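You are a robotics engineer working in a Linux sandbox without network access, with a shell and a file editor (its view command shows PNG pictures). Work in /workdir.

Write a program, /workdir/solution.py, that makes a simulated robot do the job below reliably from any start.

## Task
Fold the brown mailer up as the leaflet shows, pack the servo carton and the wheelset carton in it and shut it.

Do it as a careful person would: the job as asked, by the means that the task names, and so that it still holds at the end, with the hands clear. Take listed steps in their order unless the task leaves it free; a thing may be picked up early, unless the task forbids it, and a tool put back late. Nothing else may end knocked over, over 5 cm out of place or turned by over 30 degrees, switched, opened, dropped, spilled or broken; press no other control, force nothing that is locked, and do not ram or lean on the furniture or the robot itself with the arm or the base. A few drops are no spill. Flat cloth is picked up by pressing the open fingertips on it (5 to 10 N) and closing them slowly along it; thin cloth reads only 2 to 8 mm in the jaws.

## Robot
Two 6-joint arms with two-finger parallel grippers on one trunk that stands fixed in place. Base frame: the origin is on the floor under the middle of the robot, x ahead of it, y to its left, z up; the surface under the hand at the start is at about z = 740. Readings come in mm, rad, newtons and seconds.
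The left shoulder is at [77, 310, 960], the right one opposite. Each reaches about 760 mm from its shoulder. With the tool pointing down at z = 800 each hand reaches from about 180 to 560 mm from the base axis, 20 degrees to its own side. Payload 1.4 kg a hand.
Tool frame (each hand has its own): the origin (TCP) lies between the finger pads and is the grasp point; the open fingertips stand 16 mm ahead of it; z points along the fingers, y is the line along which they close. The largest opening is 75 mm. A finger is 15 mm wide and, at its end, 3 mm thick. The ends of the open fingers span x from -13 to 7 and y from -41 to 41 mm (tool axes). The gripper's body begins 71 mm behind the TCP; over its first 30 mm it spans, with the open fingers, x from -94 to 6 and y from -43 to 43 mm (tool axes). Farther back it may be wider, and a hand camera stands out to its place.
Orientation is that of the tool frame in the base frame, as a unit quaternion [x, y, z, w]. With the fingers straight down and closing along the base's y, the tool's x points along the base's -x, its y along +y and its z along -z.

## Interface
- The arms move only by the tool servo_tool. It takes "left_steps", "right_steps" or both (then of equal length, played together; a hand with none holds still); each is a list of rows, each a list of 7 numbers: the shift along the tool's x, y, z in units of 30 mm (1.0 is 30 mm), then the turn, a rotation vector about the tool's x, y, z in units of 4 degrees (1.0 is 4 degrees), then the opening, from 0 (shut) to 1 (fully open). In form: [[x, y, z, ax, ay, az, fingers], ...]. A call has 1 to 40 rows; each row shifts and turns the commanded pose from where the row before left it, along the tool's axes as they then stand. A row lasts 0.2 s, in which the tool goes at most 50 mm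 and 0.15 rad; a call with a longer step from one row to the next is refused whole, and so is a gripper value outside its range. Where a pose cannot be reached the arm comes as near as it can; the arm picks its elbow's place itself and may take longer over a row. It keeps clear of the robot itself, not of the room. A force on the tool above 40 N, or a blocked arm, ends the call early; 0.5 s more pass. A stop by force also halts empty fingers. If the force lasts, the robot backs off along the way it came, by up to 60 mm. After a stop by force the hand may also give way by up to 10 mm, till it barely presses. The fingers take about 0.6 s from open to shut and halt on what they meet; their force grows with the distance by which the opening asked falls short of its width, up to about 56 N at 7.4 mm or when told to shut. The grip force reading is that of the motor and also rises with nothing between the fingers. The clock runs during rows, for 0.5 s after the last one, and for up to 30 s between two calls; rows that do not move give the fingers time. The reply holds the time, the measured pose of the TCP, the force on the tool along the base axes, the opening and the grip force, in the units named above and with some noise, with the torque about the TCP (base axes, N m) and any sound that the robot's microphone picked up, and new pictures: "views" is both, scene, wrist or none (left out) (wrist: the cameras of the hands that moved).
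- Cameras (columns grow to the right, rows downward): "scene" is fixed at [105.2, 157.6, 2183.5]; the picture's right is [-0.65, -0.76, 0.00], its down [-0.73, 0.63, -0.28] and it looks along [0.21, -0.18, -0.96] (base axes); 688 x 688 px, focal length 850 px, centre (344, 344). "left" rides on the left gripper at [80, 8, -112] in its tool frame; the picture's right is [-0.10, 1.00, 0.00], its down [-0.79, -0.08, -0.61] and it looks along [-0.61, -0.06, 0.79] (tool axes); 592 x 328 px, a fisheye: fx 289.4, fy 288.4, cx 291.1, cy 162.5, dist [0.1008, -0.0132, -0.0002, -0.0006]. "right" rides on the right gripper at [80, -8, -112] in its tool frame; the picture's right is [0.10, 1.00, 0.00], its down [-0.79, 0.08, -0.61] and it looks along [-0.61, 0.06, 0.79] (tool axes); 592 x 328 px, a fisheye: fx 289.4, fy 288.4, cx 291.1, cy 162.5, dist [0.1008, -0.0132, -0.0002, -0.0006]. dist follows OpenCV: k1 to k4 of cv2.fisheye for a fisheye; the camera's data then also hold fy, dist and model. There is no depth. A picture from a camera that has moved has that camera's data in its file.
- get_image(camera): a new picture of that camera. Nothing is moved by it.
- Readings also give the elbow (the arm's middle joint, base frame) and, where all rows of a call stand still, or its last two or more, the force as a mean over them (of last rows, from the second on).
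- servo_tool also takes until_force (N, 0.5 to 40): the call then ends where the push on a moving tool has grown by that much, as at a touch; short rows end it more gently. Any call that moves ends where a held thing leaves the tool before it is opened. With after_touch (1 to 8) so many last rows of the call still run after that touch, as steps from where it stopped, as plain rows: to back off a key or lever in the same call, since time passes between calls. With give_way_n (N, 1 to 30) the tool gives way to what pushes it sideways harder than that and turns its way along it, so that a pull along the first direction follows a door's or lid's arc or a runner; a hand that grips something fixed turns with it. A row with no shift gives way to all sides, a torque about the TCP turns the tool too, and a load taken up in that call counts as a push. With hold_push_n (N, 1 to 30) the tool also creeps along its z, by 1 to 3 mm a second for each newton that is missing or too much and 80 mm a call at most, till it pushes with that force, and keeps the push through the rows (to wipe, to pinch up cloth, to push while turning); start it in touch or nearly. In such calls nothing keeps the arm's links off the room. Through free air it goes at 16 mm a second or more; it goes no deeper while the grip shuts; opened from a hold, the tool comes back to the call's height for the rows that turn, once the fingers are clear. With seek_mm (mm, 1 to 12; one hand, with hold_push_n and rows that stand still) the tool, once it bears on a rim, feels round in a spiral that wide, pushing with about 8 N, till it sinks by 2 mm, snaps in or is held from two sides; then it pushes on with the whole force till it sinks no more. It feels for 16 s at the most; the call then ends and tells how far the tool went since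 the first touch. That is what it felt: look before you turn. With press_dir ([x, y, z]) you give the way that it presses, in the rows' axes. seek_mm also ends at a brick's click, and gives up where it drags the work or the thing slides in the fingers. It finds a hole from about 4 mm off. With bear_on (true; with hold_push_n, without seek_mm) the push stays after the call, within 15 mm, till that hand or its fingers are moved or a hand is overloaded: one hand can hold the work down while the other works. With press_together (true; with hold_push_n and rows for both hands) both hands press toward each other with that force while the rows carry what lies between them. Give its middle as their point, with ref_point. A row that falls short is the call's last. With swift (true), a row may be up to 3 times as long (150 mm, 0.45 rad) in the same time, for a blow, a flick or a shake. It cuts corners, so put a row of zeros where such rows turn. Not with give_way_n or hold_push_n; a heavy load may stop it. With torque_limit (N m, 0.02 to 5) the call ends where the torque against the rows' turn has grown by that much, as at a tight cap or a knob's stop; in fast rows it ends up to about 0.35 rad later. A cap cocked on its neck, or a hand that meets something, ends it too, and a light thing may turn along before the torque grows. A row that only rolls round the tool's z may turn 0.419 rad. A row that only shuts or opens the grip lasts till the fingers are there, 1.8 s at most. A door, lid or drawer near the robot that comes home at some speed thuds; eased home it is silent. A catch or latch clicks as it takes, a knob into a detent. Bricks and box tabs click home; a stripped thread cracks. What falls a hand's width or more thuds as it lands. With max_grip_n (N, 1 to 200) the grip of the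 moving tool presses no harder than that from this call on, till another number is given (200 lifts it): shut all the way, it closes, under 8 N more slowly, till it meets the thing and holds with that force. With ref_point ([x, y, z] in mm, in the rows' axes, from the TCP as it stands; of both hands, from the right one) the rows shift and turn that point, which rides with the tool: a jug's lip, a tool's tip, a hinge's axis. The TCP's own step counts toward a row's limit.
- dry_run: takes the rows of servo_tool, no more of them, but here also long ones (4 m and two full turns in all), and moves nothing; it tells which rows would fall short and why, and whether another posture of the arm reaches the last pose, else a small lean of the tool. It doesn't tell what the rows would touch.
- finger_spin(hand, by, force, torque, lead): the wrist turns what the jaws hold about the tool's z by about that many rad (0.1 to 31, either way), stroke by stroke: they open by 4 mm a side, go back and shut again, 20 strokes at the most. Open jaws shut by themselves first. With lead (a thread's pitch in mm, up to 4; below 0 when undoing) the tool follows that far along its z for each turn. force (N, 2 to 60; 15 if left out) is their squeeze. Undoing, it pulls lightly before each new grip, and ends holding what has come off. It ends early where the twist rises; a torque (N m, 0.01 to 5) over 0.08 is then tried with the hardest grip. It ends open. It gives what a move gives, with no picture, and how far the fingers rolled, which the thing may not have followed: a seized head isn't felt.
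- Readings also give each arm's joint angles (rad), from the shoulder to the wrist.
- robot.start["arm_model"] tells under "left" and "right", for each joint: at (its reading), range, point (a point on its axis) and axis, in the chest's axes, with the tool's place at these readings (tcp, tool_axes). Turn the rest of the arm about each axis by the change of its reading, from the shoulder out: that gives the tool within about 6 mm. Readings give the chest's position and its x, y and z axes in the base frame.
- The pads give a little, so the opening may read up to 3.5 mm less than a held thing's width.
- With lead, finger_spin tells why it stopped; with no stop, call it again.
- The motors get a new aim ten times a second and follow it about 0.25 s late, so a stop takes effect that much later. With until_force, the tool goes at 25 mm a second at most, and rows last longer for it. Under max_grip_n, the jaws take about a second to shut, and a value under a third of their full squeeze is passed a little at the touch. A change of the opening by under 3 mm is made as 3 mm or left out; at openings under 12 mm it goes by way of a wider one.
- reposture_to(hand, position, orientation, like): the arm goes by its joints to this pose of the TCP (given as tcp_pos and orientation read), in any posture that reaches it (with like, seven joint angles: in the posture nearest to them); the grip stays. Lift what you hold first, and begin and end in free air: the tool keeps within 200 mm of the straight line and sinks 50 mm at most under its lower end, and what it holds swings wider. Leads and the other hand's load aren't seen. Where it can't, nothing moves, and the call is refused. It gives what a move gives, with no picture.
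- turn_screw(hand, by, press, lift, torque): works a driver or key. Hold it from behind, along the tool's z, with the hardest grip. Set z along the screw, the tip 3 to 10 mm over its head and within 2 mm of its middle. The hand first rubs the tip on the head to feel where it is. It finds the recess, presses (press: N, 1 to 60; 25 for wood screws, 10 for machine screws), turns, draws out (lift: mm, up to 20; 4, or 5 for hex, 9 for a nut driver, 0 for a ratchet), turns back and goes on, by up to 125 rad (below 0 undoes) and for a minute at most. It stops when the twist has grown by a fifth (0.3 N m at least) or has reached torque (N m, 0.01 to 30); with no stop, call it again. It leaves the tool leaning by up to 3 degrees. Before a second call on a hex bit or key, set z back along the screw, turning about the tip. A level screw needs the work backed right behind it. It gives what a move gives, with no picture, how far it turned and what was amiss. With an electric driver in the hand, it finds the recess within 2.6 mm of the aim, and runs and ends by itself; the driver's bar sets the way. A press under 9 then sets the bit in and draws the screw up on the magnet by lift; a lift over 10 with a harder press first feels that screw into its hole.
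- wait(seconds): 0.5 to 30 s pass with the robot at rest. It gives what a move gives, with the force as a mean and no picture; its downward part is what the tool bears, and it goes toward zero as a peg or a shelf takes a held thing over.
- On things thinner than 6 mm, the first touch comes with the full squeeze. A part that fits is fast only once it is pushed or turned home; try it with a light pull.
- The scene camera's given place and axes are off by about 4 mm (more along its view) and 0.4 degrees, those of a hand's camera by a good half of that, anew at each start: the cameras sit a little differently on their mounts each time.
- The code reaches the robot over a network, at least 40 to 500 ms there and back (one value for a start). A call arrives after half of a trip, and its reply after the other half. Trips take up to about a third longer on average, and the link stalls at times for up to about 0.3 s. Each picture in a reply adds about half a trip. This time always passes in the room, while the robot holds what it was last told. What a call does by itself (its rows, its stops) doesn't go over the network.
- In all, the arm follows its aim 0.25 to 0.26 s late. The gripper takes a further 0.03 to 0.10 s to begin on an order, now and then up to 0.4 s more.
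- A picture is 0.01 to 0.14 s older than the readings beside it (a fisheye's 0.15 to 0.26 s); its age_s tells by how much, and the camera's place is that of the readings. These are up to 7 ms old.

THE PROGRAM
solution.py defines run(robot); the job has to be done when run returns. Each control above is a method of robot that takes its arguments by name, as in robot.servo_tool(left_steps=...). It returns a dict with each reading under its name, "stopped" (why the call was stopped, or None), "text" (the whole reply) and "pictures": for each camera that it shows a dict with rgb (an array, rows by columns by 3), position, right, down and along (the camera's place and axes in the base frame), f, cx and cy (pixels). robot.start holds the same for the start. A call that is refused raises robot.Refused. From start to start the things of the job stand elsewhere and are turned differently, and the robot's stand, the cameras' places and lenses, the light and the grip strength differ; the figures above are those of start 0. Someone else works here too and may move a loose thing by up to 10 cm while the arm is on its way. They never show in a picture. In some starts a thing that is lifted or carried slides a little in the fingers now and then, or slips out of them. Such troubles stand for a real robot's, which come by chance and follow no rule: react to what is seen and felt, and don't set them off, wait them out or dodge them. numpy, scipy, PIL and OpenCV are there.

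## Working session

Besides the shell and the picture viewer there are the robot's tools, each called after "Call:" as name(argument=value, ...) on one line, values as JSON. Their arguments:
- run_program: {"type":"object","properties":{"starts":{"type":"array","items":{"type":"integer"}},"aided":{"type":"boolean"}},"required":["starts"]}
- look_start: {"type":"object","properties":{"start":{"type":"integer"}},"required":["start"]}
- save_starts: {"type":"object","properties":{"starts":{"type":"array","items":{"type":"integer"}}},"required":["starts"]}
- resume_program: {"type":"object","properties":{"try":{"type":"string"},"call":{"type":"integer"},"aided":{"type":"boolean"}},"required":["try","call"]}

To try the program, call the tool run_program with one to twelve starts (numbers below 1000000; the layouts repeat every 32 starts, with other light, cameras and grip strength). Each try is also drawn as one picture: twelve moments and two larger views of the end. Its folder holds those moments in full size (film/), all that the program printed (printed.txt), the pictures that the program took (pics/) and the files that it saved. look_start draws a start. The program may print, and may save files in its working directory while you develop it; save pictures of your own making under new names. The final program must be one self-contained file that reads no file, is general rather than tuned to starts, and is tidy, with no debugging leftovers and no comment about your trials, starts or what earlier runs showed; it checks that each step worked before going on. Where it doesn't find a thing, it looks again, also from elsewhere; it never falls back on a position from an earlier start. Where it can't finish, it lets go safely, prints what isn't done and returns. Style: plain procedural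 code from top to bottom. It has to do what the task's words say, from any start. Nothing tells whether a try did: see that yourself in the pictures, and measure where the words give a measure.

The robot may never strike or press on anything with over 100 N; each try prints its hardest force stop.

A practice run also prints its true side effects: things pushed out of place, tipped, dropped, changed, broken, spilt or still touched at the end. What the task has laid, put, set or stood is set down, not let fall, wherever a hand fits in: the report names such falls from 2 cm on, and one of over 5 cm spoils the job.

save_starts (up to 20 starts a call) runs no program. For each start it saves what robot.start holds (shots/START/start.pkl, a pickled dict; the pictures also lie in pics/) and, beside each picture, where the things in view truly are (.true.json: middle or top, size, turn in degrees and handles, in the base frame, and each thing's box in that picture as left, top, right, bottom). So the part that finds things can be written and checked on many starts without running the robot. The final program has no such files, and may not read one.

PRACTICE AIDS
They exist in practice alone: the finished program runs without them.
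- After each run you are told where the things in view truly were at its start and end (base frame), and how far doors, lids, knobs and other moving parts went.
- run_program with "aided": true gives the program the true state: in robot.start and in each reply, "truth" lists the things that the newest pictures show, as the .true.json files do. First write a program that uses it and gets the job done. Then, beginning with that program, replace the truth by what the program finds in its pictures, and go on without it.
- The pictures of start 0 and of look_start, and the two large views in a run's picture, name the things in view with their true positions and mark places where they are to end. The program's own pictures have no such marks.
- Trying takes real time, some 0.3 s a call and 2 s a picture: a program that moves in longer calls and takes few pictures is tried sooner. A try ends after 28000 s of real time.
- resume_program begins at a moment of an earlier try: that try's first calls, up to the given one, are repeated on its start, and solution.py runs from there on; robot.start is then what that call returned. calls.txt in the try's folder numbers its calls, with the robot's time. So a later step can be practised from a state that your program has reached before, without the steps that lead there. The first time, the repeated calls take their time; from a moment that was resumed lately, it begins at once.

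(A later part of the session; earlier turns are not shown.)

```bash
cd /workdir && sed -n 420,900p steps.py
```

```text
    move(hand, (p + at(hand, 0, entry, 0) - at(hand, 0, 0, 0), R, 0), speed=160, rest=0)
    move(hand, stage(0, off=off), rest=0)
    settle(hand, within=3, tries=2)
    start, axes = true_pose(other, joints(other))
    hinge, lead = np.cross(*(at(hand, *way_out) - at(hand, 0, 0, 0) for way_out in crease[1:])), np.zeros(3)
    for degrees in np.linspace(0, top, 9)[1:]:
        p, R, grip, push = stage(degrees, min(newtons, degrees / 15))
        lead = turn(hinge * np.radians(top / 8)) @ lead
        move(hand, (p + give(p) + lead, R, grip, push), speed=70)
        short = p + give(p) - tip(hand)
        lead = np.clip(lead + .7 * short, -16, 16)
        note('%d polar %.0f %.0f short %s lead %s give %s' % (degrees, *polar(hand, crease), short, lead, give(p)))
    move(hand, (p + give(p) + lead, R, grip, push), rest=5 * seconds)
    note('flap polar %.0f %.0f' % polar(hand, crease), hand)
    swept = np.linalg.norm(p + give(p) - tip(hand)) < 14
    move(hand, stage(top - 25), stage(80, off=10), (at(hand, *exit), stage(60)[1]))
    return swept


def behind_wing(hand, degrees, out=117):
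    """A waypoint with the shut fingertips behind the lid's wing, for an angle of the back wall."""
    return on_arc(hand, ((54, out, 1.5), (1, 0, 0), (0, 0, 1)), degrees, 123, (58, 12, -3))


def push_back_wall(hand):
    """Pushes the lid from behind, at its wing, till the back wall stands upright."""
    move(hand, behind_wing(hand, 48, 170), behind_wing(hand, 48), speed=160, rest=0)
    move(hand, *[behind_wing(hand, degrees) for degrees in (65, 80, 99)], speed=80)
    note('nudged', hand)


def leave_back_wall(hand):
    move(hand, behind_wing(hand, 78), speed=30, rest=0)
    move(hand, behind_wing(hand, 74, 170))
    expect({'back wall': 81}, 6)


def fold_ears(hand):
    """Swings both ears of the hand's side in."""
    front, back = hand + ' front ear', hand + ' back ear'
    swing_flap(hand, ((-54, 85, 24), (0, 1, 0), (1, 0, 0)), 36, {0: (48, 11, -16), 90: (55, 5, -15), 150: (57, 2, -8)}, 60, 18, (-32, 170, 40), 2, 6)
    expect({front: 85})
    for _ in range(3):
        if STATE['folds']['back wall'] < 72:
            push_back_wall(hand)
            leave_back_wall(hand)
        slope = np.tan(np.radians(90 - STATE['folds']['back wall']))
        swing_flap(hand, ((54 + 22 * slope, 85, 22), (0, 1, 0), (-1, 0, 0)), 35, {0: (50, -8, 0), 90: (58, -8, -22), 155: (58, -8, -42)}, 60, 14 + 35 * slope, (35, 170, 40), 2, 6)
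        push_back_wall(hand)
        leave_back_wall(hand)
        aside(hand)
        expect({back: 85})
        if look({back: 0}):
            return
    raise Stop(f'the {back} does not stay in')


def ease_lid(hand):
    """Pushes the lid a little back, out of the side flap's way."""
    angles = (20, 48, 0)
    move(hand, way(hand, (10, 60, 145), angles), speed=200, rest=0)
    move(hand, way(hand, (76, 60, 145), angles, push=(2, 0, 0)), speed=70, rest=3)
    note('eased', hand)
    move(hand, way(hand, (10, 90, 145), angles), rest=0)
    expect({'lid': -2}, 5)


def straddle(hand, ahead, outer, inner, lean, inward, down):
    """A waypoint with the outer and the inner fingertip at two places (out, up) on either side of the side wall."""
    d = vec(*outer) - inner
    return way(hand, (ahead, *outer), (np.degrees(np.arctan2(-d[1], d[0])), lean, 0), np.linalg.norm(d) / 75, 1, (0, -inward, -down))


def on_side_wall(hand, lean, grip=0.0, push=0):
    """A waypoint astride the side wall, low down."""
    return way(hand, (27, 85, 12), (0, lean, 0), grip, 0, (0, 0, -push))


def squeeze(hand, newtons):
    width = move(hand, on_side_wall(hand, 39), speed=40, rest=7, max_grip_n=newtons)[hand + '_width']
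    note('squeezed %d: %.1f gf %.1f' % (newtons, width, STATE['reply'][hand + '_grip_force']), hand)
    return width


def raise_side(hand):
    """Stands the outer wall up and spreads the fingers, one behind it and one behind the inner wall."""
    crease, low = ((0, 88, 1.5), (0, 1, 0), (0, 0, 1)), (53, 10, 0)
    if STATE['folds'].get(hand + ' outer wall', 0) > 25:
        move(hand, way(hand, (0, 230, 120), low), way(hand, (0, 200, 30), low), speed=160, rest=0)
        move(hand, *[on_arc(hand, crease, a, 55, low, 2) for a in (25, 45, 60, 75)], speed=70)
        return
    for _ in range(4):
        move(hand, way(hand, (0, 235, 60), (12, 0, 0), .4, 1), speed=200, rest=0)
        held = peel(hand, ((0, 88, 0), (0, 1, 0), (0, 0, 1)), 136, 0, 7, ((2, 5, 10, 16), (22, 28)))
        look()
        if held:
            break
    slip_under(hand, (0, 248, 7), (0, 202, 8), low)
    move(hand, *[on_arc(hand, crease, a, min(105, 145 - a / 2), low, 1.5) for a in (15, 30, 45, 60, 75, 88)], speed=90)
    note('up polar %.0f %.0f' % polar(hand, crease), hand)
    move(hand, straddle(hand, 0, (125, 56), (90, 103), 10, 1.5, 0), speed=30, max_grip_n=200)


def roll_side(hand):
    """Rolls the inner wall over the ears and squeezes it up to them; tells whether the fingers then hold the whole wall."""
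    for stage in ((0, (104, 55), (66, 104), 15, 2, 0), (0, (93, 48), (50, 92), 24, 3, 1), (5, (91, 48), (42, 66), 33, 3, 3),
                  (15, (91, 34), (50, 36), 35, 2, 3), (27, (93, 18), (62, 18), 39, 0, 1)):
        move(hand, straddle(hand, *stage), speed=50, max_grip_n=200)
        note('roll %s' % where(hand, -1), hand, 1)
    return 7 < close_side(hand) < 16


def close_side(hand):
    """Squeezes the side wall; its inner edge catches on the base and comes free each time the grip is eased."""
    for _ in range(6):
        width = squeeze(hand, 35)
        if width < 11.5:
            break
        move(hand, on_side_wall(hand, 39, (width + 7) / 75), speed=40, rest=3)
    return width


def clicks():
    return str(STATE['heard']).count('click')


def press_home(hand, most):
    """Bears on the wall's top with the palm till its tabs have clicked."""
    move(hand, on_side_wall(hand, 41, .2), on_side_wall(hand, 45, .2), speed=40, rest=2)
    note('slid', hand)
    move(hand, on_side_wall(hand, 45), rest=6, max_grip_n=8)
    ARM[hand]['bearing'] = vec(3, 0, -75)
    for newtons in range(8, most + 1, 6):
        move(hand, on_side_wall(hand, 49, 0, newtons), speed=40, rest=3)
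        note('palm %d w %.1f lean %.1f F %.0f' % (newtons, STATE['reply'][hand + '_width'], np.degrees(np.arccos(-true_pose(hand, joints(hand))[1][2, 2])), STATE['reply'][hand + '_contact_force'][2]), hand)
        if clicks() >= 2 and newtons >= 20:
            break
    move(hand, on_side_wall(hand, 46, 0, 4), rest=0)
    ARM[hand]['bearing'] = TIP
    close_side(hand)


def lock_side(hand):
    """Presses the tabs home. The ears let the wall's top down only as far as front and back wall stand upright,
    so until one side is locked the other hand sets these upright in turn."""
    other = OTHER[hand]
    for attempt in range(3):
        if not STATE['latched']:
            if attempt:
                let_go(other)
                hold_back_ear(other)
                right_back_wall(other)
            press_home(hand, 26)
            if clicks() >= 2:
                return
            let_go(other)
            take_hold(other, slide=False)
        press_home(hand, 26)
        if clicks() >= 2:
            return


def fold_side(hand):
    """Folds the side wall of the hand's side and locks its tabs in the base."""
    other, walls = OTHER[hand], [hand + ' outer wall', hand + ' wall top', hand + ' inner wall']
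    for attempt in range(4):
        STATE['heard'] = []
        (take_hold if STATE['latched'] else hold_back_ear)(other)
        if attempt and STATE['folds'][walls[0]] < 25:
            fold_ears(hand)
        ease_lid(hand)
        raise_side(hand)
        if not STATE['latched']:
            right_back_wall(other)
        rolled = roll_side(hand)
        expect(dict.fromkeys(walls + [hand + ' front ear', hand + ' back ear'], 90))
        if rolled:
            lock_side(hand)
        unpinch(hand)
        aside(hand)
        unpinch(other)
        aside(other)
        if look(*(dict(zip(walls, angles)) for angles in ((0, 10, 5), (50, 25, 5), (55, 50, 60)))) and clicks():
            STATE['latched'] = True
            expect({'back wall': 89, 'front wall': 90})
            return
    raise Stop(f'the {hand} side wall does not lock')


# ---------------------------------------------------------------- cartons

def locate(name):
    """Looks for a carton from above and, failing that, from both hands in several places."""
    for spot in (None, (280, 430), (300, 250), (420, 300), (200, 330)):
        if spot:
            play({hand: swing(hand, vec(spot[0], spot[1] * s, 1020), DOWN, 1) for hand, s in SIDE.items()}, rest=2)
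        found = find_carton(name, snap('scene')) or find_carton(name, snap(*SIDE))
        if found:
            return found
    raise Stop(f'the {name} is nowhere to be seen')


def over_carton(hand, pose, lean, height):
    """A waypoint across a carton's width, of the two the one that suits the arm better."""
    def strain(R):
        q, miss = solve_joints(hand, p, R)
        return miss + abs(q[5]) + abs(q[3])

    p = vec(pose[0], pose[1], TABLE + height)
    return p, min((rz(pose[2] + half) @ ry(-lean) @ DOWN for half in (0, 180)), key=strain)


def take(name, lean, found=None):
    """Grips a carton where a close look shows it; gives the hand and the carton's size as it lies."""
    for attempt in range(6):
        pose, size = found or locate(name)
        hand = 'left' if pose[1] > 0 else 'right'
        p, R = over_carton(hand, pose, lean, size[2] - 12)
        play({hand: swing(hand, p + [0, 0, 50] - 25 * R[:, 2] + 25 * R[:, 0] * [1, 1, 0], R, 1)}, rest=2)
        found = find_carton(name, snap(hand)) or attempt % 2 and (pose, size)
        note('hover %s %s' % (pose, found and found[0]))
        if not found:
            park(hand)
        elif np.linalg.norm((found[0] - pose)[:2]) < 25 and abs(wrap(found[0][2] - pose[2], 180)) < 20:
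            p, R = vec(*found[0][:2], p[2]), rz(wrap(found[0][2] - pose[2], 180)) @ R
            move(hand, (p + [0, 0, 30], R), (p, R), speed=100, rest=0)
            settle(hand, within=2, tries=1)
            width = move(hand, (p, R, 0), rest=6, max_grip_n=10)[hand + '_width']
            note('took %.1f %.1f' % (width, STATE['reply'][hand + '_grip_force']))
            if abs(width - size[1] + 1) < 5:
                return hand, size
            move(hand, (p, R, 1), (p + [0, 0, 90], R), rest=0)
            park(hand)
            found = None
    raise Stop(f'the {name} could not be gripped')


def put_down(hand, size, p, R):
    """Lowers the carton to its place and lets go; tells whether it was still in the hand."""
    move(hand, (p + [0, 0, 12], R), speed=100, rest=0)
    width = move(hand, (p - [0, 0, 2], R), speed=30)[hand + '_width']
    note('put %.1f' % width, hand)
    move(hand, (p - [0, 0, 2], R, (size[1] + 9) / 75), rest=2)
    move(hand, (p + [0, 0, 95], R), speed=100, rest=0)
    return width > size[1] - 6


def set_aside(name):
    """Takes a carton out of the way of the blank's flaps; gives how it then lies."""
    for _ in range(4):
        hand, size = take(name, 20)
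        (p, R), spot = goal(hand), vec(400, 400 * SIDE[hand], 0)
        there, axes = over_carton(hand, spot, 20, size[2] - 12)
        move(hand, (p + [0, 0, 25], R), speed=60, rest=0)
        move(hand, (there + [0, 0, 25], axes), rest=0)
        done = put_down(hand, size, there, axes)
        park(hand)
        if done:
            return spot, size
    raise Stop(f'the {name} keeps slipping out of the fingers')


def is_packed(name):
    origin, axes = frame(STATE['pose'])
    middles = [(patch.mean(0) - origin[:2]) @ axes[:2, :2] for patch in carton_patches(snap('scene')[0], name)]
    say('packed', middles)
    return any(abs(ahead) < 45 and abs(out) < 70 for ahead, out in middles)


def pack(name, found):
    """Lays a carton into its half of the box."""
    for _ in range(4):
        hand, size = take(name, 32, found)
        p, R = goal(hand)
        move(hand, (p + [0, 0, 25], R), speed=60)
        look()
        there, axes = way(hand, (3, 27, CARD + size[2] - 12), (0, 32, 0))[:2]
        move(hand, (at(hand, 0, 230, 35), axes), (at(hand, 0, 150, 95), axes), (there + [0, 0, 85], axes), rest=0)
        settle(hand, within=2, tries=1)
        put_down(hand, size, there, axes)
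        aside(hand)
        park(hand)
        look()
        if is_packed(name):
            return
        found = None
    raise Stop(f'the {name} is not in the box')


# ---------------------------------------------------------------- lid

def fold_wing(hand):
    """Bends the lid's wing far enough over to stay square."""
    wing = hand + ' lid wing'
    for _ in range(3):
        swept = swing_flap(hand, ((57, 77, 118), (0, 1, 0), (-1, 0, 0)), 37, {0: (55, -3, 0), 155: (60, -2, -38)}, 60, 24, (20, 180, 125), 2.5, 4)
        aside(hand)
        expect({wing: 90})
        if look({wing: 10}, {wing: 40}) and swept:
            return
    raise Stop(f'the {wing} does not stay in')


def fold_tuck(hand):
    """Bends the tuck flap over, while the other hand clamps the lid across its flat wing."""
    other, clamp = OTHER[hand], (3, 68, 90)
    crease = (58, -5, 171), (0, 0, 1), (-1, 0, 0)
    angles = {0: (58, -3, -3), 30: (55, 0, 5), 60: (48, 10, 25), 90: (25, 28, 60), 120: (0, 35, 90), 142: (-15, 35, 90)}
    for _ in range(3):
        move(other, way(other, (50, 175, 166), clamp, .95), speed=200, rest=0)
        move(other, way(other, (50, 57, 118), clamp, .95), speed=80, rest=0)
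        settle(other, within=2, tries=2)
        width = move(other, way(other, (55, 57, 118), clamp), rest=6, max_grip_n=45)[other + '_width']
        note('clamped %.1f' % width, other)
        swept = False
        if 1 < width < 5:
            move(other, way(other, (55, 57, 118), clamp, push=(0, 0, -6)))
            swept = swing_flap(hand, crease, 44, angles, 150, 28, (20, 170, 220), 4, 4)
            move(other, way(other, (55, 57, 118), clamp))
        move(other, (*goal(other), .8), rest=2)
        move(other, way(other, (50, 175, 166), clamp, .8), rest=0)
        aside(other)
        aside(hand)
        expect({'tuck flap': 84})
        if look({'tuck flap': 10}) and swept:
            return
    raise Stop('the tuck flap does not stay bent')


def on_lid(lid, radius, tuck=None, off=3):
    """A place (ahead, up) on the lid's outer face, or on the tuck flap's."""
    def along(degrees):
        return vec(-np.sin(np.radians(degrees)), np.cos(np.radians(degrees)))

    if tuck is None:
        return vec(54, 66.5) + radius * along(lid) + off * along(lid - 90)
    return vec(54, 66.5) + 104.5 * along(lid) + radius * along(lid + tuck) + off * along(lid + tuck - 90)


def fork(hand, rear, front, down=0):
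    """A waypoint with the fingertips at two places (ahead, up), one behind the other."""
    d = rear - front
    return way(hand, (rear[0], -5, rear[1]), (np.degrees(np.arctan2(-d[1], d[0])), 25, 90), np.linalg.norm(d) / 75, 1, (0, 0, -down))


def pin_side(hand):
    """Pins the box by the top of a side wall, clear of the lid and its wing."""
    angles = (42, 8, 0)
    move(hand, way(hand, (0, 130, 110), angles), way(hand, (0, 82.5, 80), angles), rest=0)
    settle(hand)
    move(hand, way(hand, (0, 82.5, 69), angles), speed=30, rest=0)
    move(hand, way(hand, (0, 82.5, 69), angles, push=(0, -1, -15)), speed=60)
    note('pinned', hand)


def shut_lid(hand):
    other, side = OTHER[hand], (55, -3, 5)
    pin_side(other)
    look()
    move(hand, way(hand, (86, 150, 153), side), way(hand, (86, 25, 153), side), rest=0)
    for lid, out, angles in ((15, 25, side), (35, 15, (48, 10, 25)), (55, -5, (25, 28, 60))):
        ahead, up = on_lid(lid, 87, off=6)
        move(hand, way(hand, (ahead, out, up), angles, push=(-1.5, 0, 0)), speed=70)
        note('lid %d %s pin %s' % (lid, STATE['robot'].pose(), where(other)), hand)
    move(hand, way(hand, (40, -5, 150), (10, 28, 80)), way(hand, (30, -5, 185), (5, 25, 90)), speed=70, rest=0)
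    move(hand, fork(hand, vec(30, 185), vec(-38, 190)), fork(hand, vec(27, 135), vec(-41, 143)), speed=70, max_grip_n=200)
    note('astride', hand, 1)
    for lid, radius, tuck in ((38, 76, 90), (48, 72, 116), (58, 69, 116), (67, 66, 113)):
        move(hand, fork(hand, on_lid(lid, radius, off=2), on_lid(lid, 28, tuck, 2), 2), speed=40)
        note('fork %d %d w %.0f %s' % (lid, tuck, STATE['reply'][hand + '_width'], STATE['robot'].pose()), hand, 1)
    for lid, front in ((72, (-62, 85)), (82, (-66, 80)), (90, (-66, 80))):
        move(hand, fork(hand, on_lid(lid, 68), vec(*front), 3), speed=40)
        note('down %d' % lid, hand, 1)
    move(hand, fork(hand, on_lid(90, 68), vec(-46, 69.5), 8), speed=40, rest=20)
    note('pressed', hand)
    move(hand, fork(hand, on_lid(90, 68), vec(-46, 69.5)), fork(hand, vec(-14, 130), vec(-46, 130)), speed=30)
    note('shut', hand)
    release(other)
    aside(other)


# ---------------------------------------------------------------- the job

def job():
    STATE['latched'] = False
    park(*SIDE)
    survey()
    lying = {name: set_aside(name) for name in CARTONS}
    look()
    first = 'left' if STATE['pose'][2] < 0 else 'right'
    second = OTHER[first]
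    lay_out(first)
    fold_front_wall(first)
    fold_back_wall(second)
    turn_square(first)
    play({first: swing(first, *way(first, (-70, 200, 110), (48, 11, -16))[:3])}, rest=0)
    fold_ears(first)
    let_go(second)
    take_hold(first)
    fold_ears(second)
    STATE['robot'].watch = True
    let_go(first)
    fold_side(second)
    fold_side(first)
    park(*SIDE)
    for name in CARTONS:
        pack(name, lying[name])
    expect({'left lid wing': 3, 'right lid wing': 3}, 6)
    look()
    STATE['robot'].watch = 'both'
    for hand in SIDE:
        play({hand: swing(hand, *way(hand, (-70, 200, 130), (30, 15, 20))[:3]) for hand in SIDE}, rest=0)
        take_hold(OTHER[hand])
        fold_wing(hand)
        let_go(OTHER[hand])
        if hand == 'left':
            fold_tuck(hand)
    park(*SIDE)
    look()
    play({'left': swing('left', *way('left', (-20, 200, 130), (42, 8, 0))[:3]), 'right': swing('right', *way('right', (60, 220, 170), (55, -3, 5))[:3])}, rest=0)
    shut_lid('right')
    park(*SIDE)
```

```bash
cd /workdir && cat sight.py && cat dev.py && cat setrun.sh nn.sh nt.sh && cat off.py && cat col.py
```

```text
from core import *
from scipy.optimize import least_squares

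# ---------------------------------------------------------------- finding things

CARTONS = {'servo carton': vec(72, 44, 20), 'wheelset carton': vec(80, 38, 19)}


def snap(*names):
    """New pictures, each with its camera's true pose and its colours less the table's."""
    return [as_view(name, STATE['robot'].get_image(camera=name)['pictures'][name]) for name in names]


def as_view(name, picture):
    camera = scene_camera(picture) if name == 'scene' else true_camera(name, joints(name))
    tones = np.dstack(colours(picture))
    X, Y = np.mgrid[340:700:8, -460:460:8]
    uv = project(picture, camera, np.dstack([X, Y, X * 0 + TABLE]).reshape(-1, 3)).astype(int)
    uv = uv[((uv >= 0) & (uv < tones.shape[1::-1])).all(1)]
    samples = np.vstack([tones[uv[:, 1], uv[:, 0]], tones[0, :1]])
    samples = samples[samples[:, 2] >= np.median(samples[:, 2]) - .7]
    table = np.median(samples[samples[:, 0] <= np.percentile(samples[:, 0], 50)], 0)
    return dict(picture=picture, camera=camera, tones=tones - table.astype('f4'))


def top_view(view, step):
    """A view's tones on the table's plane; rows run along x from 100, columns along y from -700."""
    X, Y = np.mgrid[100:860:step, -700:700:step]
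    uv = project(view['picture'], view['camera'], np.dstack([X, Y, X * 0 + TABLE])).astype('f4')
    return cv2.remap(view['tones'], uv[..., 0], uv[..., 1], cv2.INTER_LINEAR, borderValue=(9, 9, 9)).transpose(2, 0, 1)


def on_table(view, points):
    """Where the camera's rays through these points meet the table."""
    eye = view['camera'][0]
    return eye[:2] + (points - eye)[..., :2] * (eye[2] - TABLE) / np.maximum(eye[2] - points[..., 2:], 10)


def find_table_edge(view):
    """The x of the table's near edge."""
    red, blue, light = top_view(view, 2)[:, :150, 150:550]
    table = (np.abs(red) < .07) & (np.abs(blue) < .1) & (np.abs(light + .3) < .55)
    return 100 + 2 * (np.argmax((table[6:] & table[4:-2] & ~table[1:-5] & ~table[:-6]).sum(1)) + 3.0)


def carton_patches(view, name):
    """Outlines, on the table's plane, of the patches that have a carton's colour."""
    red, blue, light = top_view(view, 1.5)
    tint = np.minimum(blue - red, 2.5 * blue) if name == 'servo carton' else np.minimum(-1.25 * blue - 1.5 * red, -blue)
    mask = tint > np.where(light > .08, .1, .2)
    mask = cv2.morphologyEx(mask.astype('u1'), cv2.MORPH_CLOSE, np.ones((7, 7)))
    mask = cv2.morphologyEx(mask, cv2.MORPH_OPEN, np.ones((3, 3)))
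    outlines = [np.float32(c[:, 0, ::-1] * 1.5 + [100, -700]) for c in cv2.findContours(mask, cv2.RETR_EXTERNAL, cv2.CHAIN_APPROX_NONE)[0]]
    return [outline for outline in outlines if 300 < cv2.contourArea(outline) < 12000]


def find_carton(name, views):
    """A carton's pose and its size as it lies, from the view that shows it best, or None."""
    rays = np.transpose(arc(0, 0, 1, 0, 345, 24))
    corners = np.array([(x, y, z) for x in (-.5, .5) for y in (-.5, .5) for z in (0, 1)])
    best = (2.5, None)
    for view in views:
        for outline in carton_patches(view, name):
            box = cv2.boxPoints(cv2.minAreaRect(outline))
            long = max(np.diff(box[:3], axis=0), key=np.linalg.norm)
            for doubt, order in ((0, [0, 1, 2]), (1, [0, 2, 1]), (1.5, [1, 2, 0])):
                size = CARTONS[name][order]

                def misfit(pose):
                    origin, axes = frame(pose)
                    return (on_table(view, origin + corners * size @ axes.T) @ rays).max(0) - (outline @ rays).max(0)

                for spin in (0, 60, 120):
                    fit = least_squares(misfit, [*box.mean(0), np.degrees(np.arctan2(long[1], long[0])) + spin], max_nfev=12)
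                    error = doubt + fit.fun.std() + max(abs(fit.fun.mean() - 1) - 2, 0)
                    if error < best[0]:
                        best = error, (fit.x, size); STATE['mean']=fit.fun.mean()
    STATE['carton_fit'] = best[0]
    return best[1]


def card_map(view, centre):
    """For each square millimetre round a place: 1 where the view shows card, -1 where table, 0 where anything else."""
    X, Y = np.mgrid[-380:380, -380:380] + np.reshape(centre, (2, 1, 1))
    uv = project(view['picture'], view['camera'], np.dstack([X, Y, X * 0 + TABLE])).astype('f4')
    red, blue, light = cv2.remap(view['tones'], uv[..., 0], uv[..., 1], cv2.INTER_LINEAR, borderValue=(9, 9, 9)).transpose(2, 0, 1)
    known = (np.abs(blue + .9 * red) < .085 + .35 * np.clip(red, 0, 1)) & (np.abs(red - .2) < .3) & (light > -1.3)
    known &= X > STATE['edge'] + 3
    return np.float32(np.clip((red - .12) / .08, -1, 1) * known)


def silhouette(view, centre, pose, folds):
    """The mailer's shape on that map."""
    origin, axes = frame(pose)
    mask = np.zeros((760, 760), 'u1')
    for name, (R, t) in fold_up(folds).items():
        spots = on_table(view, SLABS[name] @ (axes @ R).T + origin + axes @ t) - centre + 380
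        cv2.fillConvexPoly(mask, cv2.convexHull(np.int32(spots[:, ::-1] * 16)), 1, shift=4)
    return mask


def search_mailer(view, folds, angles):
    """The mailer's rough pose, wherever it lies."""
    centre = vec(430, -30)
    cards = np.pad(cv2.resize(card_map(view, centre), (152, 152), interpolation=cv2.INTER_AREA), 52)
    best = (-np.inf, None)
    for angle in angles:
        shape = cv2.resize(np.float32(silhouette(view, centre, (*centre, angle), folds)), (152, 152), interpolation=cv2.INTER_AREA)
        pattern = 2 * shape - cv2.dilate(shape, np.ones((7, 7)))
        _, score, _, (column, row) = cv2.minMaxLoc(cv2.matchTemplate(cards, pattern, cv2.TM_CCORR))
        if score > best[0]:
            best = score, vec(*(centre + 5 * vec(row - 52, column - 52)), wrap(angle))
    return best[1]


def fit_mailer(view, pose, folds, loose):
    """The pose and the loose creases' angles that explain a view best, with their cost and the area left unexplained."""
    centre = np.round(pose[:2])
    cards = card_map(view, centre)
    start = np.r_[pose, [folds.get(name, 0) for name in loose]]
    spread = np.r_[8, 8, 4, list(loose.values())]

    def cost(x):
        mask = silhouette(view, centre, x[:3], {**folds, **dict(zip(loose, x[3:]))})
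        return 25 * (((x - start) / spread) ** 2).sum() - cv2.mean(cards, mask)[0] * cv2.countNonZero(mask)

    x, least = start, cost(start)
    for step in np.geomspace(1.6, .04, 9):
        for _ in range(6):
            before = x
            for change in [*np.diag(spread * step), None]:
                change = x - before if change is None else change
                for trial in (x + change, x - change):
                    value = cost(trial)
                    if value < least - 1e-6:
                        x, least = trial, value
                        break
            if x is before:
                break
    folds = {**folds, **dict(zip(loose, x[3:]))}
    mask = silhouette(view, centre, x[:3], folds)
    near = cv2.dilate(mask, np.ones((61, 61)))
    wrong = np.uint8(np.where(mask, cards < -.5, near & (cards > .5)))
    STATE['dbg'] = cards, mask
    return dict(pose=x[:3], folds=folds, cost=least, wrong=cv2.countNonZero(cv2.erode(wrong, np.ones((5, 5)))))
import pickle, os, json, time, copy, cv2, numpy as np
np.set_printoptions(precision=1,suppress=True,linewidth=220)
_f=None
def say(*a):
    global _f
    if _f is None: _f=open('notes.txt','w')
    print(*[round(float(x),1) if isinstance(x,(float,np.floating)) else x for x in a],file=_f,flush=True)
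def pack(r):
    r=dict(r)
    if r.get('pictures'): r['pictures']={k:{**p,'rgb':cv2.imencode('.png',p['rgb'])[1]} for k,p in r['pictures'].items()}
    return r
def unpack(r):
    r=dict(r)
    if r.get('pictures'): r['pictures']={k:{**p,'rgb':cv2.imdecode(p['rgb'],1)} for k,p in r['pictures'].items()}
    return r
def load(run):
    L=[]
    with open(f'/workdir/runs/{run}/log.pkl','rb') as f:
        while True:
            try: L.append(pickle.load(f))
            except EOFError: return L
class Rec:
    """Logs every reply; on a resumed try, serves the first replies from the earlier try's log."""
    def __init__(s,robot,run=None,call=0):
        s.r=robot; s.Refused=getattr(robot,'Refused',Exception); s.n=0; s.truth={}; s.watch=False; s.seen={}
        s.cache=load(run)[:call+1] if run and (robot is None or robot.start['t']>0) else []
        s.f=open('log.pkl','wb')
        s.start=unpack(s.cache[0][2]) if s.cache else robot.start
        s.note('start',{},s.start)
    def note(s,name,kw,r):
        pickle.dump((name,kw,pack(r)),s.f); s.f.flush()
        s.last=r
        if r.get('pictures'): s.fresh=set()
        for x in r.get('truth') or []:
            s.truth[x['name'].replace('brown mailer ','')]=x
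            if r.get('pictures'): s.fresh.add(x['name'].replace('brown mailer ',''))
    def __getattr__(s,name):
        def call(**kw):
            s.n+=1
            if s.watch and name=='servo_tool' and any(not any(v[-1][:6]) for k,v in kw.items() if 'steps' in k): kw['views']=s.watch if isinstance(s.watch,str) else 'scene'
            if s.n<len(s.cache):
                if s.cache[s.n][0]!=name: say('!! cache mismatch',s.n,name)
                elif any(np.shape(kw[k])!=np.shape(s.cache[s.n][1].get(k)) or np.abs(np.array(kw[k])-s.cache[s.n][1][k]).max()>.02 for k in kw if 'steps' in k): say('!! cache differs',s.n)
                r=unpack(s.cache[s.n][2])
            else: r=getattr(s.r,name)(**kw)
            s.note(name,kw,r)
            if s.watch and r.get('pictures'):
                f=s.folds(); ch={n:f[n] for n in f if abs(f[n]-s.seen.get(n,f[n]))>1.0}
                s.seen={**f,**s.seen,**ch}
                if ch: say(s.n,'~',' '.join(f"{''.join(w[0] for w in n.split()).upper()}={v:.0f}" for n,v in ch.items()))
            if r.get('stopped'): say('!! stopped',s.n,r['stopped'][:110])
            known=[l for l in r.get('text','').split('\n') if l and not l.startswith(('t:','left_','right_','chest','left joints','right joints','truth','stops so far','taken')) and 'stopped in row' not in l]
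            if known and known!=['taken']: say('   >>',s.n,known)
            return r
        return call
    def angles(s):
        ab=lambda n:''.join(w[0] for w in n.split()).upper() if ' ' in n else n
        return ' '.join(f"{ab(n)}={x['now']:.1f}" for n,x in sorted(s.truth.items()) if 'now' in x and n in s.fresh and abs(x['now'])>1.5)
    def pose(s):
        m=s.truth['brown mailer']; return np.array([*m['centre'][:2],(m['yaw']+270)%360-180])
    def folds(s):
        return {n:x['now'] for n,x in s.truth.items() if 'now' in x}
def force(hand):
    """Tip force (mailer frame) from the joints' deflection, less friction; the wrist counts most."""
    import core
    arm=core.ARM[hand]; q=np.array(core.STATE['reply'][hand+'_joint angles'])[core.JOINTS]
    p,R,axes,points=core.nominal_pose(hand,q,True); J=np.cross(axes,p+R@core.TIP-points)/1000
    tau=(arm['aim']-q-arm['sense']*core.FRICTION)*core.STIFFNESS; w=1/(core.FRICTION*core.STIFFNESS)
    F=np.linalg.lstsq(J*w[:,None],tau*w,rcond=None)[0]
    return core.frame(core.STATE['pose'])[1].T@F*np.array([1,core.SIDE[hand],1])
#!/bin/bash
# setrun.sh [run call] : writes the dev wrapper
if [ -n "$1" ]; then A="robot,'$1',$2"; else A="robot"; fi
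cat > /workdir/solution.py <<F
import sys; sys.path.insert(0,'/workdir')
from steps import *
from dev import Rec
def run(robot):
    robot=Rec($A) if hasattr(robot,'dry_run') else robot
    set_up(robot)
    try: job()
    except Stop as e: say('STOP',e)
F
#!/bin/bash
# nn.sh run from to [exclude-pattern]
awk -v f=$2 -v t=$3 '{n=($1=="!!"||$1==">>")?($1=="!!"?$3:$2):$1; if(n+0>0) last=n+0; if(last>=f && last<=t) print}' runs/$1/notes.txt | sed 's/  */ /g; s/\[ /[/g; s/ \]/]/g' | grep -v "${4:-zzzz}" | cut -c1-${5:-170}
#!/bin/bash
# nt.sh run-prefix from-call
for d in runs/$1*; do echo "== $d"; awk -v f=${2:-0} '{n=($1=="!!"||$1==">>")?($1=="!!"?$3:$2):$1; if(n+0>0) last=n+0; if(last>=f) print}' $d/notes.txt | sed 's/  */ /g; s/\[ /[/g; s/ \]/]/g' | cut -c1-200; done
import os,sys,mock,core,dev,selfc,numpy as np
os.makedirs('/tmp/off',exist_ok=True); os.chdir('/tmp/off')
import plan,traceback
where=lambda:'>'.join(f'{f.name}:{f.lineno}' for f in traceback.extract_stack() if f.filename.endswith(('steps.py','solution.py')) and f.name not in ('run','job'))
goals={}; seq={}; orig=core.rows_for
def rows_for(hand,path):
    out=[]; seq[hand]=[]; goals[hand]=[e[:2] for e in path]
    for e in path: out+=orig(hand,[e]); seq[hand].append((core.ARM[hand]['aim'],e[1]))
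    return out
core.rows_for=rows_for
servo=mock.Mock.servo_tool
def servo_tool(s,**k):
    if seq:
        n=max(map(len,seq.values())); get=lambda h,i:seq[h][i] if h in seq else (core.ARM[h]['aim'],core.ARM[h]['grip'])
        g=min((*selfc.gap(*get('left',i),*get('right',i)),i) for i in range(n))
        if g[0]<15: dev.say(s.n+1,'GAP',where(),g[0],g[1],f'row {g[2]}/{n}')
        for h in seq:
            B=np.array([selfc.balls(h,*a) for a in seq[h]]); x=(B[...,0]-selfc.RAD)[(np.abs(B[...,1])<170)&(B[...,2]<1000)]
            if len(x) and x.min()<165: dev.say(s.n+1,'BODY',h,x.min())
        hits={}; o,A=core.frame(core.STATE.get('pose',s.p)); placed=core.fold_up(core.STATE.get('folds',{}))
        Rs=np.array([placed[n][0] for n in plan.NAMES]); ts=np.array([placed[n][1] for n in plan.NAMES])
        for h in seq:
            for i,(q,g) in enumerate(goals[h]):
                p,R=core.true_pose(h,q); L=plan.shape(h,round(g,1)); B=selfc.balls(h,q,g); kk=selfc.FR>0
                P=(np.vstack([L@R.T+p,B[kk]])-o)@A; rad=np.r_[np.zeros(len(L)),selfc.RAD[kk]+6]; back=np.r_[-L[:,2],np.full(kk.sum(),300)]
                X=np.einsum('pnj,pjk->pnk',P[None]-ts[:,None],Rs); ij=np.clip(X[...,:2]+350.5,0,699).astype(int)
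                D=np.hypot(plan.MAPS[np.arange(len(Rs))[:,None],ij[...,0],ij[...,1]],np.maximum(np.abs(X[...,2]-1.5)-1.5,0))-rad
                D=np.vstack([D,P[:,2]-rad])
                for part,m,lim in (('fin',(back>30)&(back<86),2),('body',(back>=86)&(back<300),7),('arm',back==300,12)):
                    for j in np.nonzero(D[:,m].min(1)<lim)[0]:
                        key=f'{h[0]}.{part}:{(plan.AB+["T"])[j]}'; hits[key]=min(hits.get(key,(99,0)),(round(D[j,m].min()),i))
        if hits: dev.say(s.n+1,'HIT',where(),' '.join(f'{a}{b[0]}@{b[1]}/{n}' for a,b in hits.items()))
        seq.clear()
    return servo(s,**k)
mock.Mock.servo_tool=servo_tool
import steps,solution
a=sys.argv[1].split(',') if len(sys.argv)>1 else [385]
m=mock.Mock(10,[float(x) for x in a]+[0]*(3-len(a)))
steps.survey=lambda:core.STATE.update(pose=m.p)
steps.look=lambda *a:True
steps.is_packed=lambda n:True
def take(name,lean,found=None):
    h='left' if name[0]=='s' else 'right'; size=steps.CARTONS[name]; pose=found[0] if found else core.vec(480,300*core.SIDE[h],40)
    core.play({h:core.swing(h,*steps.over_carton(h,pose,lean,85),1)}); core.move(h,(*steps.over_carton(h,pose,lean,8),size[1]/75)); return h,size
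steps.take=take
drag=steps.drag
steps.drag=lambda t:(drag(t),core.STATE.update(pose=m.p))
solution.run(m)
print(''.join(l for l in open('notes.txt') if any(w in l for w in ('MISS','GAP','BODY','HIT','STOP')) or len(sys.argv)>2)); print('t',m.t)
"""Offline clearance between the grippers, the table and the card."""
from core import *
import steps, selfc
def cloud(hand,grip):
    parts={}
    for f,nm in ((1,'outer'),(-1,'inner')):
        P=[]
        for z in np.r_[16:-71:-3.]:
            back=np.interp(z,[-71,-55,-35,16],[-90,-90,-50,-4]); th=np.interp(z,[-71,-60,-27,-7,16],[25,25,13,6.5,2])
            for x in np.linspace(back,8,max(3,int((8-back)/6))):
                for y in (0,th): P.append((x,f*SIDE[hand]*(37.5*grip+y),z))
        P=np.array(P); parts[nm+'-tip']=P[P[:,2]>0]; parts[nm]=P[P[:,2]<=0]
    box=lambda a,b:np.stack(np.meshgrid(*[np.linspace(l,h,int((h-l)/8)+2) for l,h in zip(a,b)]),-1).reshape(-1,3)
    parts['body']=np.vstack([box((-96,-46,-118),(6,46,-71)),box((-80,-32,-150),(-8,32,-118))])
    parts['cam']=np.vstack([box((64,-15,-142),(106,30,-96)),box((0,-5,-146),(70,15,-130))])*[1,SIDE[hand],1]
    return parts
def world(hand,w):
    o,A=frame(STATE['pose']); p,R,g=w[:3]
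    return {k:((P-TIP)@R.T+p-o)@A for k,P in cloud(hand,g).items()}
def dist(P,name,placed,rad=0):
    R,t=placed[name]; Q=(P-t)@R; poly=PANELS[name][3]
    a=poly[None]; b=np.roll(poly,-1,0)[None]; q=Q[:,None,:2]
    s=np.clip(((q-a)*(b-a)).sum(-1)/((b-a)**2).sum(-1),0,1); d=np.linalg.norm(q-a-s[...,None]*(b-a),axis=-1).min(1)
    cross=((a[...,1]>q[...,1])!=(b[...,1]>q[...,1]))&(q[...,0]<a[...,0]+(q[...,1]-a[...,1])*(b-a)[...,0]/((b-a)[...,1]+1e-9))
    d[cross.sum(1)%2==1]=0
    return np.hypot(d,np.maximum(np.abs(Q[:,2]-1.5)-1.5,0)).__sub__(rad).min()
def ab(n): return ''.join(w[0] for w in n.split()).upper() if ' ' in n else n
def check(ws,folds,lim=8,tag=''):
    placed=fold_up(folds); out=[]; Q={}; W={h:world(h,w) for h,w in ws.items()}
    for h,parts in W.items():
        q,m=solve_joints(h,*ws[h][:2]); o=[]
        if m>.5: o.append(f'MISS{m:.0f}')
        for k,P in parts.items():
            near=[f'{ab(n)}{d:.0f}' for n in PANELS if (d:=dist(P,n,placed))<lim]
            if P[:,2].min()<lim: near.append(f'T{P[:,2].min():.0f}')
            if near: o.append(k+':'+','.join(near))
        B=selfc.balls(h,q,ws[h][2]); Q[h]=q; oo,A=frame(STATE['pose']); k=selfc.FR>0
        near=[f'{ab(n)}{d:.0f}' for n in PANELS if (d:=dist((B[k]-oo)@A,n,placed,selfc.RAD[k]))<lim+10]
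        if near: o.append('arm:'+','.join(near))
        x=(B[:,0]-selfc.RAD)[(np.abs(B[:,1])<170)&(B[:,2]<1000)]
        if len(x) and x.min()<170: o.append(f'BODY{x.min():.0f}')
        out.append(h[0]+str(np.degrees(q).round().astype(int).tolist())+' '+' '.join(o))
    if len(W)==2:
        out.append('gap%.0f %s'%selfc.gap(Q['left'],ws['left'][2],Q['right'],ws['right'][2]))
    print(tag,' | '.join(out))
def draw(scenes,name='v/a.png',size=400):
    rows=[]
    for ws,folds in scenes:
        placed=fold_up(folds); ims=[]
        for V in (np.array([[0,-1,0],[-1,0,0],[0,0,1.]]),np.array([[0,-1,0],[0,0,-1],[-1,0,0.]]),np.array([[1,0,0],[0,0,-1],[0,-1,0.]])):
            im=np.full((size*3//4,size,3),255,'u1'); s=size/520; c=np.array([size/2,size*(.45 if V[1,0] else .7)])
            f=lambda P:np.int32((P@V.T)[:,:2]*s+c)
            for h,w in ws.items():
                for k,P in world(h,w).items(): cv2.polylines(im,[cv2.convexHull(f(P))],1,(200,0,0) if h=='left' else (0,0,200),1)
            for n,(R,t) in placed.items():
                cv2.polylines(im,[f(np.c_[PANELS[n][3],np.full(len(PANELS[n][3]),1.5)]@R.T+t)],1,(0,120,0),1)
            ims.append(im)
        rows.append(np.hstack(ims))
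    cv2.imwrite(name,np.vstack(rows))
def start(X=380):
    import mock
    set_up(mock.Mock()); STATE['pose']=vec(X,0,0)
def F(**k):
    names={ab(n):n for n in PANELS}; out={}
    for a,v in k.items():
        for b in ([a] if a in names else ['L'+a,'R'+a]): out[names[b]]=v
    return out
def inside(Q,poly):
    a=poly[None]; b=np.roll(poly,-1,0)[None]; q=Q[:,None,:2]
    return (((a[...,1]>q[...,1])!=(b[...,1]>q[...,1]))&(q[...,0]<a[...,0]+(q[...,1]-a[...,1])*(b-a)[...,0]/((b-a)[...,1]+1e-9))).sum(1)%2==1
def pen(hand,w,folds,names):
    """How far the hand reaches through each panel from its outer face."""
    P=np.vstack(list(world(hand,w).values())); placed=fold_up(folds); out={}
    for n in PANELS:
        if ab(n) in names:
            R,t=placed[n]; Q=(P-t)@R; m=inside(Q,PANELS[n][3])&(Q[:,2]<70)
            out[ab(n)]=round(float(Q[m,2].max())) if m.any() else None
    out['T']=round(float(P[:,2].min()))
    q,m=solve_joints(hand,*w[:2]); out['q']=np.degrees(q).round().astype(int).tolist()+([f'MISS{m:.0f}'] if m>.5 else [])
    return out
```

```bash
cd /workdir && cat mock.py && cat sheet.py && ls runs | tail -12 && nproc
```

```text
import pickle,numpy as np,core,dev
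from core import *
class Mock:
    """Kinematic stand-in: the joints are where the goals are."""
    class Refused(Exception): pass
    def __init__(s,start=10,pose=(385,0,0)):
        s.start=pickle.load(open(f'/workdir/shots/{start}/start.pkl','rb')); s.n=0; s.p=np.array(pose,float); s.t=0; s.truth={}
    def reply(s):
        r=dict(s.start); s.n+=1; r['stopped']=None; r['text']='heard: click, click'; r['t']=s.t
        for h in SIDE:
            q=np.zeros(7); q[JOINTS]=ARM[h]['goal']; r[h+'_joint angles']=q; r[h+'_width']=max(75*ARM[h]['grip'],{30:3,45:3,10:10,8:10,35:10}.get(getattr(s,'g',0),0))
        return r
    def servo_tool(s,**k): s.g=k.get('max_grip_n',0); s.t+=.2*max(len(v) for n,v in k.items() if 'steps' in n)+.8; return s.reply()
    def wait(s,**k): s.t+=k['seconds']; return s.reply()
    def get_image(s,**k): return {'pictures':s.reply()['pictures']}
    def angles(s): return ''
    def pose(s): return STATE.get('pose',s.p)
import sys,dev,cv2,numpy as np,core
# usage: sheet.py run first last [cams] [cols]
run=sys.argv[1];a=int(sys.argv[2]);b=int(sys.argv[3]);cams=sys.argv[4] if len(sys.argv)>4 else 'slr';cols=int(sys.argv[5]) if len(sys.argv)>5 else 4
pick=[int(x) for x in sys.argv[6].split(',')] if len(sys.argv)>6 else None
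L=dev.load(run);T=[]
W=1600//cols;H=W*3//4 if 's' in cams else W*328//592
for n,(name,kw,r) in enumerate(L):
    if not a<=n<=b or (pick and n not in pick): continue
    for k,p in dev.unpack(r).get('pictures',{}).items():
        if k[0] not in cams: continue
        im=p['rgb'][...,::-1].copy()
        if k=='scene':
            c=core.project(p,core.camera_of(p),np.array([400,0,780.]));c2=core.project(p,core.camera_of(p),np.array([500,0,780.]))
            s=W/np.linalg.norm(c2-c)/5.6; ang=np.degrees(np.arctan2(*(c2-c)[::-1]))+90
            M=cv2.getRotationMatrix2D(tuple(c),ang,s);M[:,2]+=np.array([W/2,H*.58])-c
            im=cv2.warpAffine(im,M,(W,H),flags=cv2.INTER_CUBIC)
        else:
            im=cv2.resize(im,(W,W*328//592),interpolation=cv2.INTER_AREA if W<592 else cv2.INTER_CUBIC); im=np.vstack([im,np.zeros((H-len(im),W,3),'u1')])
        im=np.uint8(255*(im/255.)**.8)
        cv2.putText(im,f'{n}{k[0]}',(3,18),0,.6,(0,0,255),2);T.append(im)
T+=[T[0]*0]*(-len(T)%cols)
cv2.imwrite('v/a.png',np.vstack([np.hstack(T[i:i+cols]) for i in range(0,len(T),cols)]))
041_start2
042_start15
042_start2
043_start15
044_start15
045_start15
046_start15
047_start15
048_start15
048_start2
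049_start15
049_start2
2
```

```bash
cd /workdir && ./nn.sh 049_start15 225 380 "polar\|roll\|^[0-9]* [0-9]* hold" 190 | head -120
```

```text
225 look [415. 2.2 -0.5] err [-3. -0.8 -0.5] wrong 0 [] bw=80 | LBE=87.3 LFE=92.1 RBE=90.8 RFE=89.5
228 ~ BW=78
231 ~ LBE=89
231 426 ear pinched 2.2 l [23.2 87.2 19.7] f [-1. 0.2 2.7]
232 ~ BW=82
233 look [415.8 2.1 1.1] err [-3.2 -0.9 0.1] wrong 0 [] bw=83 | BW=82.5 FW=81.4 LBE=88.8 LFE=92.1 lid=4.6 RFE=89.5
235 ~ L=-8
235 433 eased r [81.4 59.7 149.9] f [0.8 0.2 0.3]
239 ~ L=-1
240 442 edge r [-1.8 220.2 -0.5] f [0.3 -6.5 -1.7]
243 ~ LFE=94 RIW=10 RWT=13
244 look [414. 8.5 1.1] err [-3. -0.5 0.1] wrong 0 [] bw=83 l=-2 | BW=82.5 FW=81.3 LBE=90.1 LFE=93.7 RIW=9.7 RWT=12.6
246 ~ LBE=90
247 451 before r [0.4 240.7 7.6] f [-0. 0.6 0.7]
248 ~ RWT=14
248 453 under r [-2.8 201.9 7.4] f [0.4 -0.4 -0.2]
249 ~ ROW=76 RIW=16 RWT=22
250 ~ ROW=77 RIW=18 RWT=24
251 ~ LFE=95 LOW=1 LBE=92 BW=81 ROW=79
251 460 righted l [15.1 83.5 20.1] f [2.4 -0.5 -13.2]
252 ~ RFE=91 ROW=90
253 ~ RFE=107 ROW=92 RIW=25 RWT=36 RBE=103
254 ~ RFE=112 BW=79 RIW=28 RWT=74 RBE=105
255 ~ LFE=93 RFE=96 LBE=90 BW=77 ROW=91 RIW=80 RWT=62 RBE=97
!! stopped 255 stopped in row 6 (right hand): the held thing left the tool; the commanded pose is now the measured one
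256 ~ RFE=94
257 ~ RFE=90 RIW=102 RWT=57 RBE=92
258 ~ RIW=121 RWT=58 RBE=90
258 472 squeezed 35: 8.5 gf 40.4 r [22.6 82.1 16.2] f [4.5 -0.6 -6.]
259 ~ RIW=123 RWT=48
259 474 slid r [24. 79.6 19.8] f [2.9 0. -0.9]
260 ~ BW=79 RWT=50
261 ~ LFE=91 RIW=121 RWT=55
261 478 palm 8 w 12.3 lean 49.9 F 21 r [28.2 80.9 24.3] f [3. -0.1 -7.8]
262 ~ LBE=88 BW=80 RIW=120 RWT=60
262 481 palm 14 w 9.6 lean 50.3 F 24 r [30. 81.1 23.4] f [1.9 0.3 -10.6]
263 ~ LFE=90 RIW=116 RWT=63
263 483 palm 20 w 9.6 lean 49.7 F 28 r [27.1 82.4 17.3] f [1.7 0.7 -13.8]
264 ~ BW=81 RIW=112 RWT=67
264 485 palm 26 w 9.5 lean 49.4 F 32 r [25.3 82.9 14.7] f [1.2 1.2 -16.6]
266 ~ LFE=88 BW=87 ROW=90
266 489 squeezed 35: 9.0 gf 32.4 r [36.5 79.3 24.4] f [1.8 -0.4 -6.]
267 ~ LFE=90 RWT=68
268 ~ LBE=87 RWT=67
regain left False [26.2 -14.1 28.4]
regained [4.8 -4.4 -0.6]
272 look [427.7 18.6 1.1] err [-1.3 0.6 0.1] wrong 214 [] bw=84 l=-2 | BW=86.2 FW=81.7 LFE=89.8 lid=-1.6 RBE=89.6 RFE=89.6 RIW=112.8 ROW=90.1 RWT=67.2
279 510 pinched 2.7 l [-58.7 50.8 46.7] f [0.2 -0.7 -0.4]
280 ~ FW=86 RIW=114 RWT=66
281 look [428.2 14.6 0.5] err [-2.8 0.6 0.5] wrong 27 [] bw=84 l=-2 | BW=86.1 FW=86.3 LBE=87.4 LFE=89.8 RBE=89.6 RFE=89.6 RIW=114.0 ROW=90.1 RWT=65.9
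282 ~ FW=89 BW=81 RIW=111 RWT=63
282 514 slid r [29.2 83.9 18.7] f [1.4 -0.5 -1.8]
283 ~ RIW=115 RWT=65
284 ~ FW=91 RIW=112 RWT=68
284 519 palm 8 w 9.1 lean 49.2 F 21 r [28.3 84.5 22.1] f [2.9 -0.7 -6.8]
285 ~ RIW=111 RWT=69
285 521 palm 14 w 9.1 lean 49.4 F 26 r [28.3 84.1 21.8] f [2.5 -0.2 -10.]
286 ~ RWT=70
286 523 palm 20 w 9.1 lean 48.5 F 29 r [23.7 86.2 14.4] f [2.2 0.3 -13.1]
287 ~ RIW=109
287 525 palm 26 w 9.1 lean 48.2 F 33 r [22.3 87. 12.9] f [2.1 0.7 -16.2]
289 ~ FW=90 BW=83 RIW=102 RWT=78
289 529 squeezed 35: 8.8 gf 31.2 r [31.2 84.1 19.8] f [1.8 -0.6 -5.2]
294 look [428.7 17. 1.1] err [-0.3 -0. 0.1] wrong 33 [] bw=83 l=-2 | BW=82.6 FW=89.8 LFE=89.8 RBE=89.5 RFE=89.5 RIW=102.4 ROW=89.8 RWT=77.9
300 ~ LFE=88 LBE=89
300 545 ear pinched 2.2 l [20.5 86.8 16.9] f [-0.1 0.3 0.7]
301 ~ BW=86
302 look [428.5 19. 0.8] err [-1.5 -0. -0.2] wrong 78 [] bw=86 l=-2 | BW=85.6 LBE=89.8 LFE=89.1 RBE=89.5 RFE=89.5 RIW=103.0 ROW=89.8 RWT=77.3
303 ~ BW=91 RLW=0
303 549 righted l [12.6 85.2 6.8] f [-0.5 0.7 -12.]
304 ~ LBE=88
304 550 slid r [29.7 86.3 18.] f [0.2 -0.5 -0.4]
306 ~ RIW=100 RWT=81
 >> 306 ['heard: click, click']
306 555 palm 8 w 9.4 lean 49.8 F 17 r [31.2 87. 20.7] f [-0.1 -0.4 -4.5]
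307 ~ RIW=98 RWT=82
307 557 palm 14 w 9.4 lean 49.8 F 21 r [30.2 86.5 19.7] f [0.2 -0. -8.4]
308 ~ RIW=96 RWT=85
308 559 palm 20 w 9.4 lean 49.3 F 27 r [26.7 87.8 15.1] f [0.7 0.3 -12.4]
310 563 squeezed 35: 8.8 gf 31.0 r [33.6 86.3 20.8] f [1.4 -1.1 -4.7]
311 ~ LFE=87
313 ~ FW=88
318 look [433.6 17.6 3.3] err [0.6 -0.4 0.3] wrong 0 [10536, 128, 86] bw=92 l=-2 | LBE=87.1 LFE=87.1 RBE=89.5 RFE=89.5 RIW=95.3 ROW=89.6 RWT=84.1
325 ~ FW=90
325 588 pinched 2.9 r [-53.5 49.6 47.4] f [0.5 -0.1 -0.4]
331 look [419.4 0.2 -0.4] err [-2.6 -0.8 0.6] wrong 12 [] l=2 | BW=91.1 FW=89.8 LBE=87.1 LFE=87.1 RBE=89.5 RFE=89.5 RIW=95.3 ROW=89.6 RWT=84.0
333 ~ BW=85 L=-9
333 599 eased l [79.5 59.8 147.9] f [0.2 0.6 0.8]
337 ~ LOW=0 BW=88 L=-1
338 608 edge l [-2.6 221.2 -1.8] f [0.4 -6.7 -2.]
341 ~ LWT=3 LIW=16
342 look [422.7 -3. -2.5] err [-1.3 1. 0.5] wrong 515 [] l=-2 | BW=88.2 FW=90.4 LIW=15.7 LWT=3.2 RBE=89.5 RFE=89.5 RIW=95.3 ROW=89.6 RWT=84.0
345 618 before l [0.4 240.6 6.] f [-0.5 -0.1 0.3]
346 ~ LWT=7 LIW=18
346 620 under l [-2.9 200.9 6.] f [-0.4 0.2 0.4]
347 ~ LFE=88 LOW=76 LWT=11 LIW=26 LLW=0
348 ~ LIW=29
349 ~ LOW=90 LIW=27 LBE=90
350 ~ LFE=90 LWT=19 LIW=40
351 ~ LWT=53 LIW=48
352 ~ LWT=94
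353 ~ LWT=99 LIW=60
354 ~ LWT=73 LIW=107
354 636 squeezed 35: 8.6 gf 36.0 l [21.4 82.7 11.3] f [2.4 0.1 -2.6]
355 ~ LWT=81 LIW=98 BW=89
 >> 355 ['heard: click, click']
355 638 slid l [29.4 83.5 15.4] f [0.7 -0.2 -0.6]
356 ~ LWT=82
357 ~ FW=91 LIW=97
357 642 palm 8 w 9.0 lean 48.6 F 22 l [26.5 82.8 17.9] f [2.6 -0.2 -5.9]
358 ~ LWT=85 LIW=96
358 644 palm 14 w 9.0 lean 48.5 F 24 l [25.1 82.3 16.6] f [2.8 0.2 -9.8]
359 ~ LWT=86 LIW=94
359 646 palm 20 w 9.0 lean 47.7 F 28 l [20.9 85.3 10.] f [2.2 0.6 -12.5]
361 650 squeezed 35: 8.8 gf 33.2 l [26.9 83.3 14.7] f [2.5 -0.4 -5.2]
369 look [422.8 -3.9 -2.5] err [-2.2 0.1 0.5] wrong 0 [463, 272, 207] l=-1 | LBE=89.5 LFE=89.5 LIW=93.2 LOW=89.6 LWT=86.2 RBE=89.5 RFE=89.5 RIW=95.4 ROW=89.6 RWT=84.0
372 670 hover [400. 400. 0.] [396.7 399.6 -0.1]
375 676 took 43.0 7.2
377 look [422.8 -3.9 -2.5] err [-2.2 0.1 0.5] wrong 0 [] l=-1 | BW=89.4 FW=90.6 LBE=89.5 LIW=93.2 LOW=89.6 LWT=86.2 RBE=89.5 RIW=95.4 ROW=89.6 RWT=84.0
```

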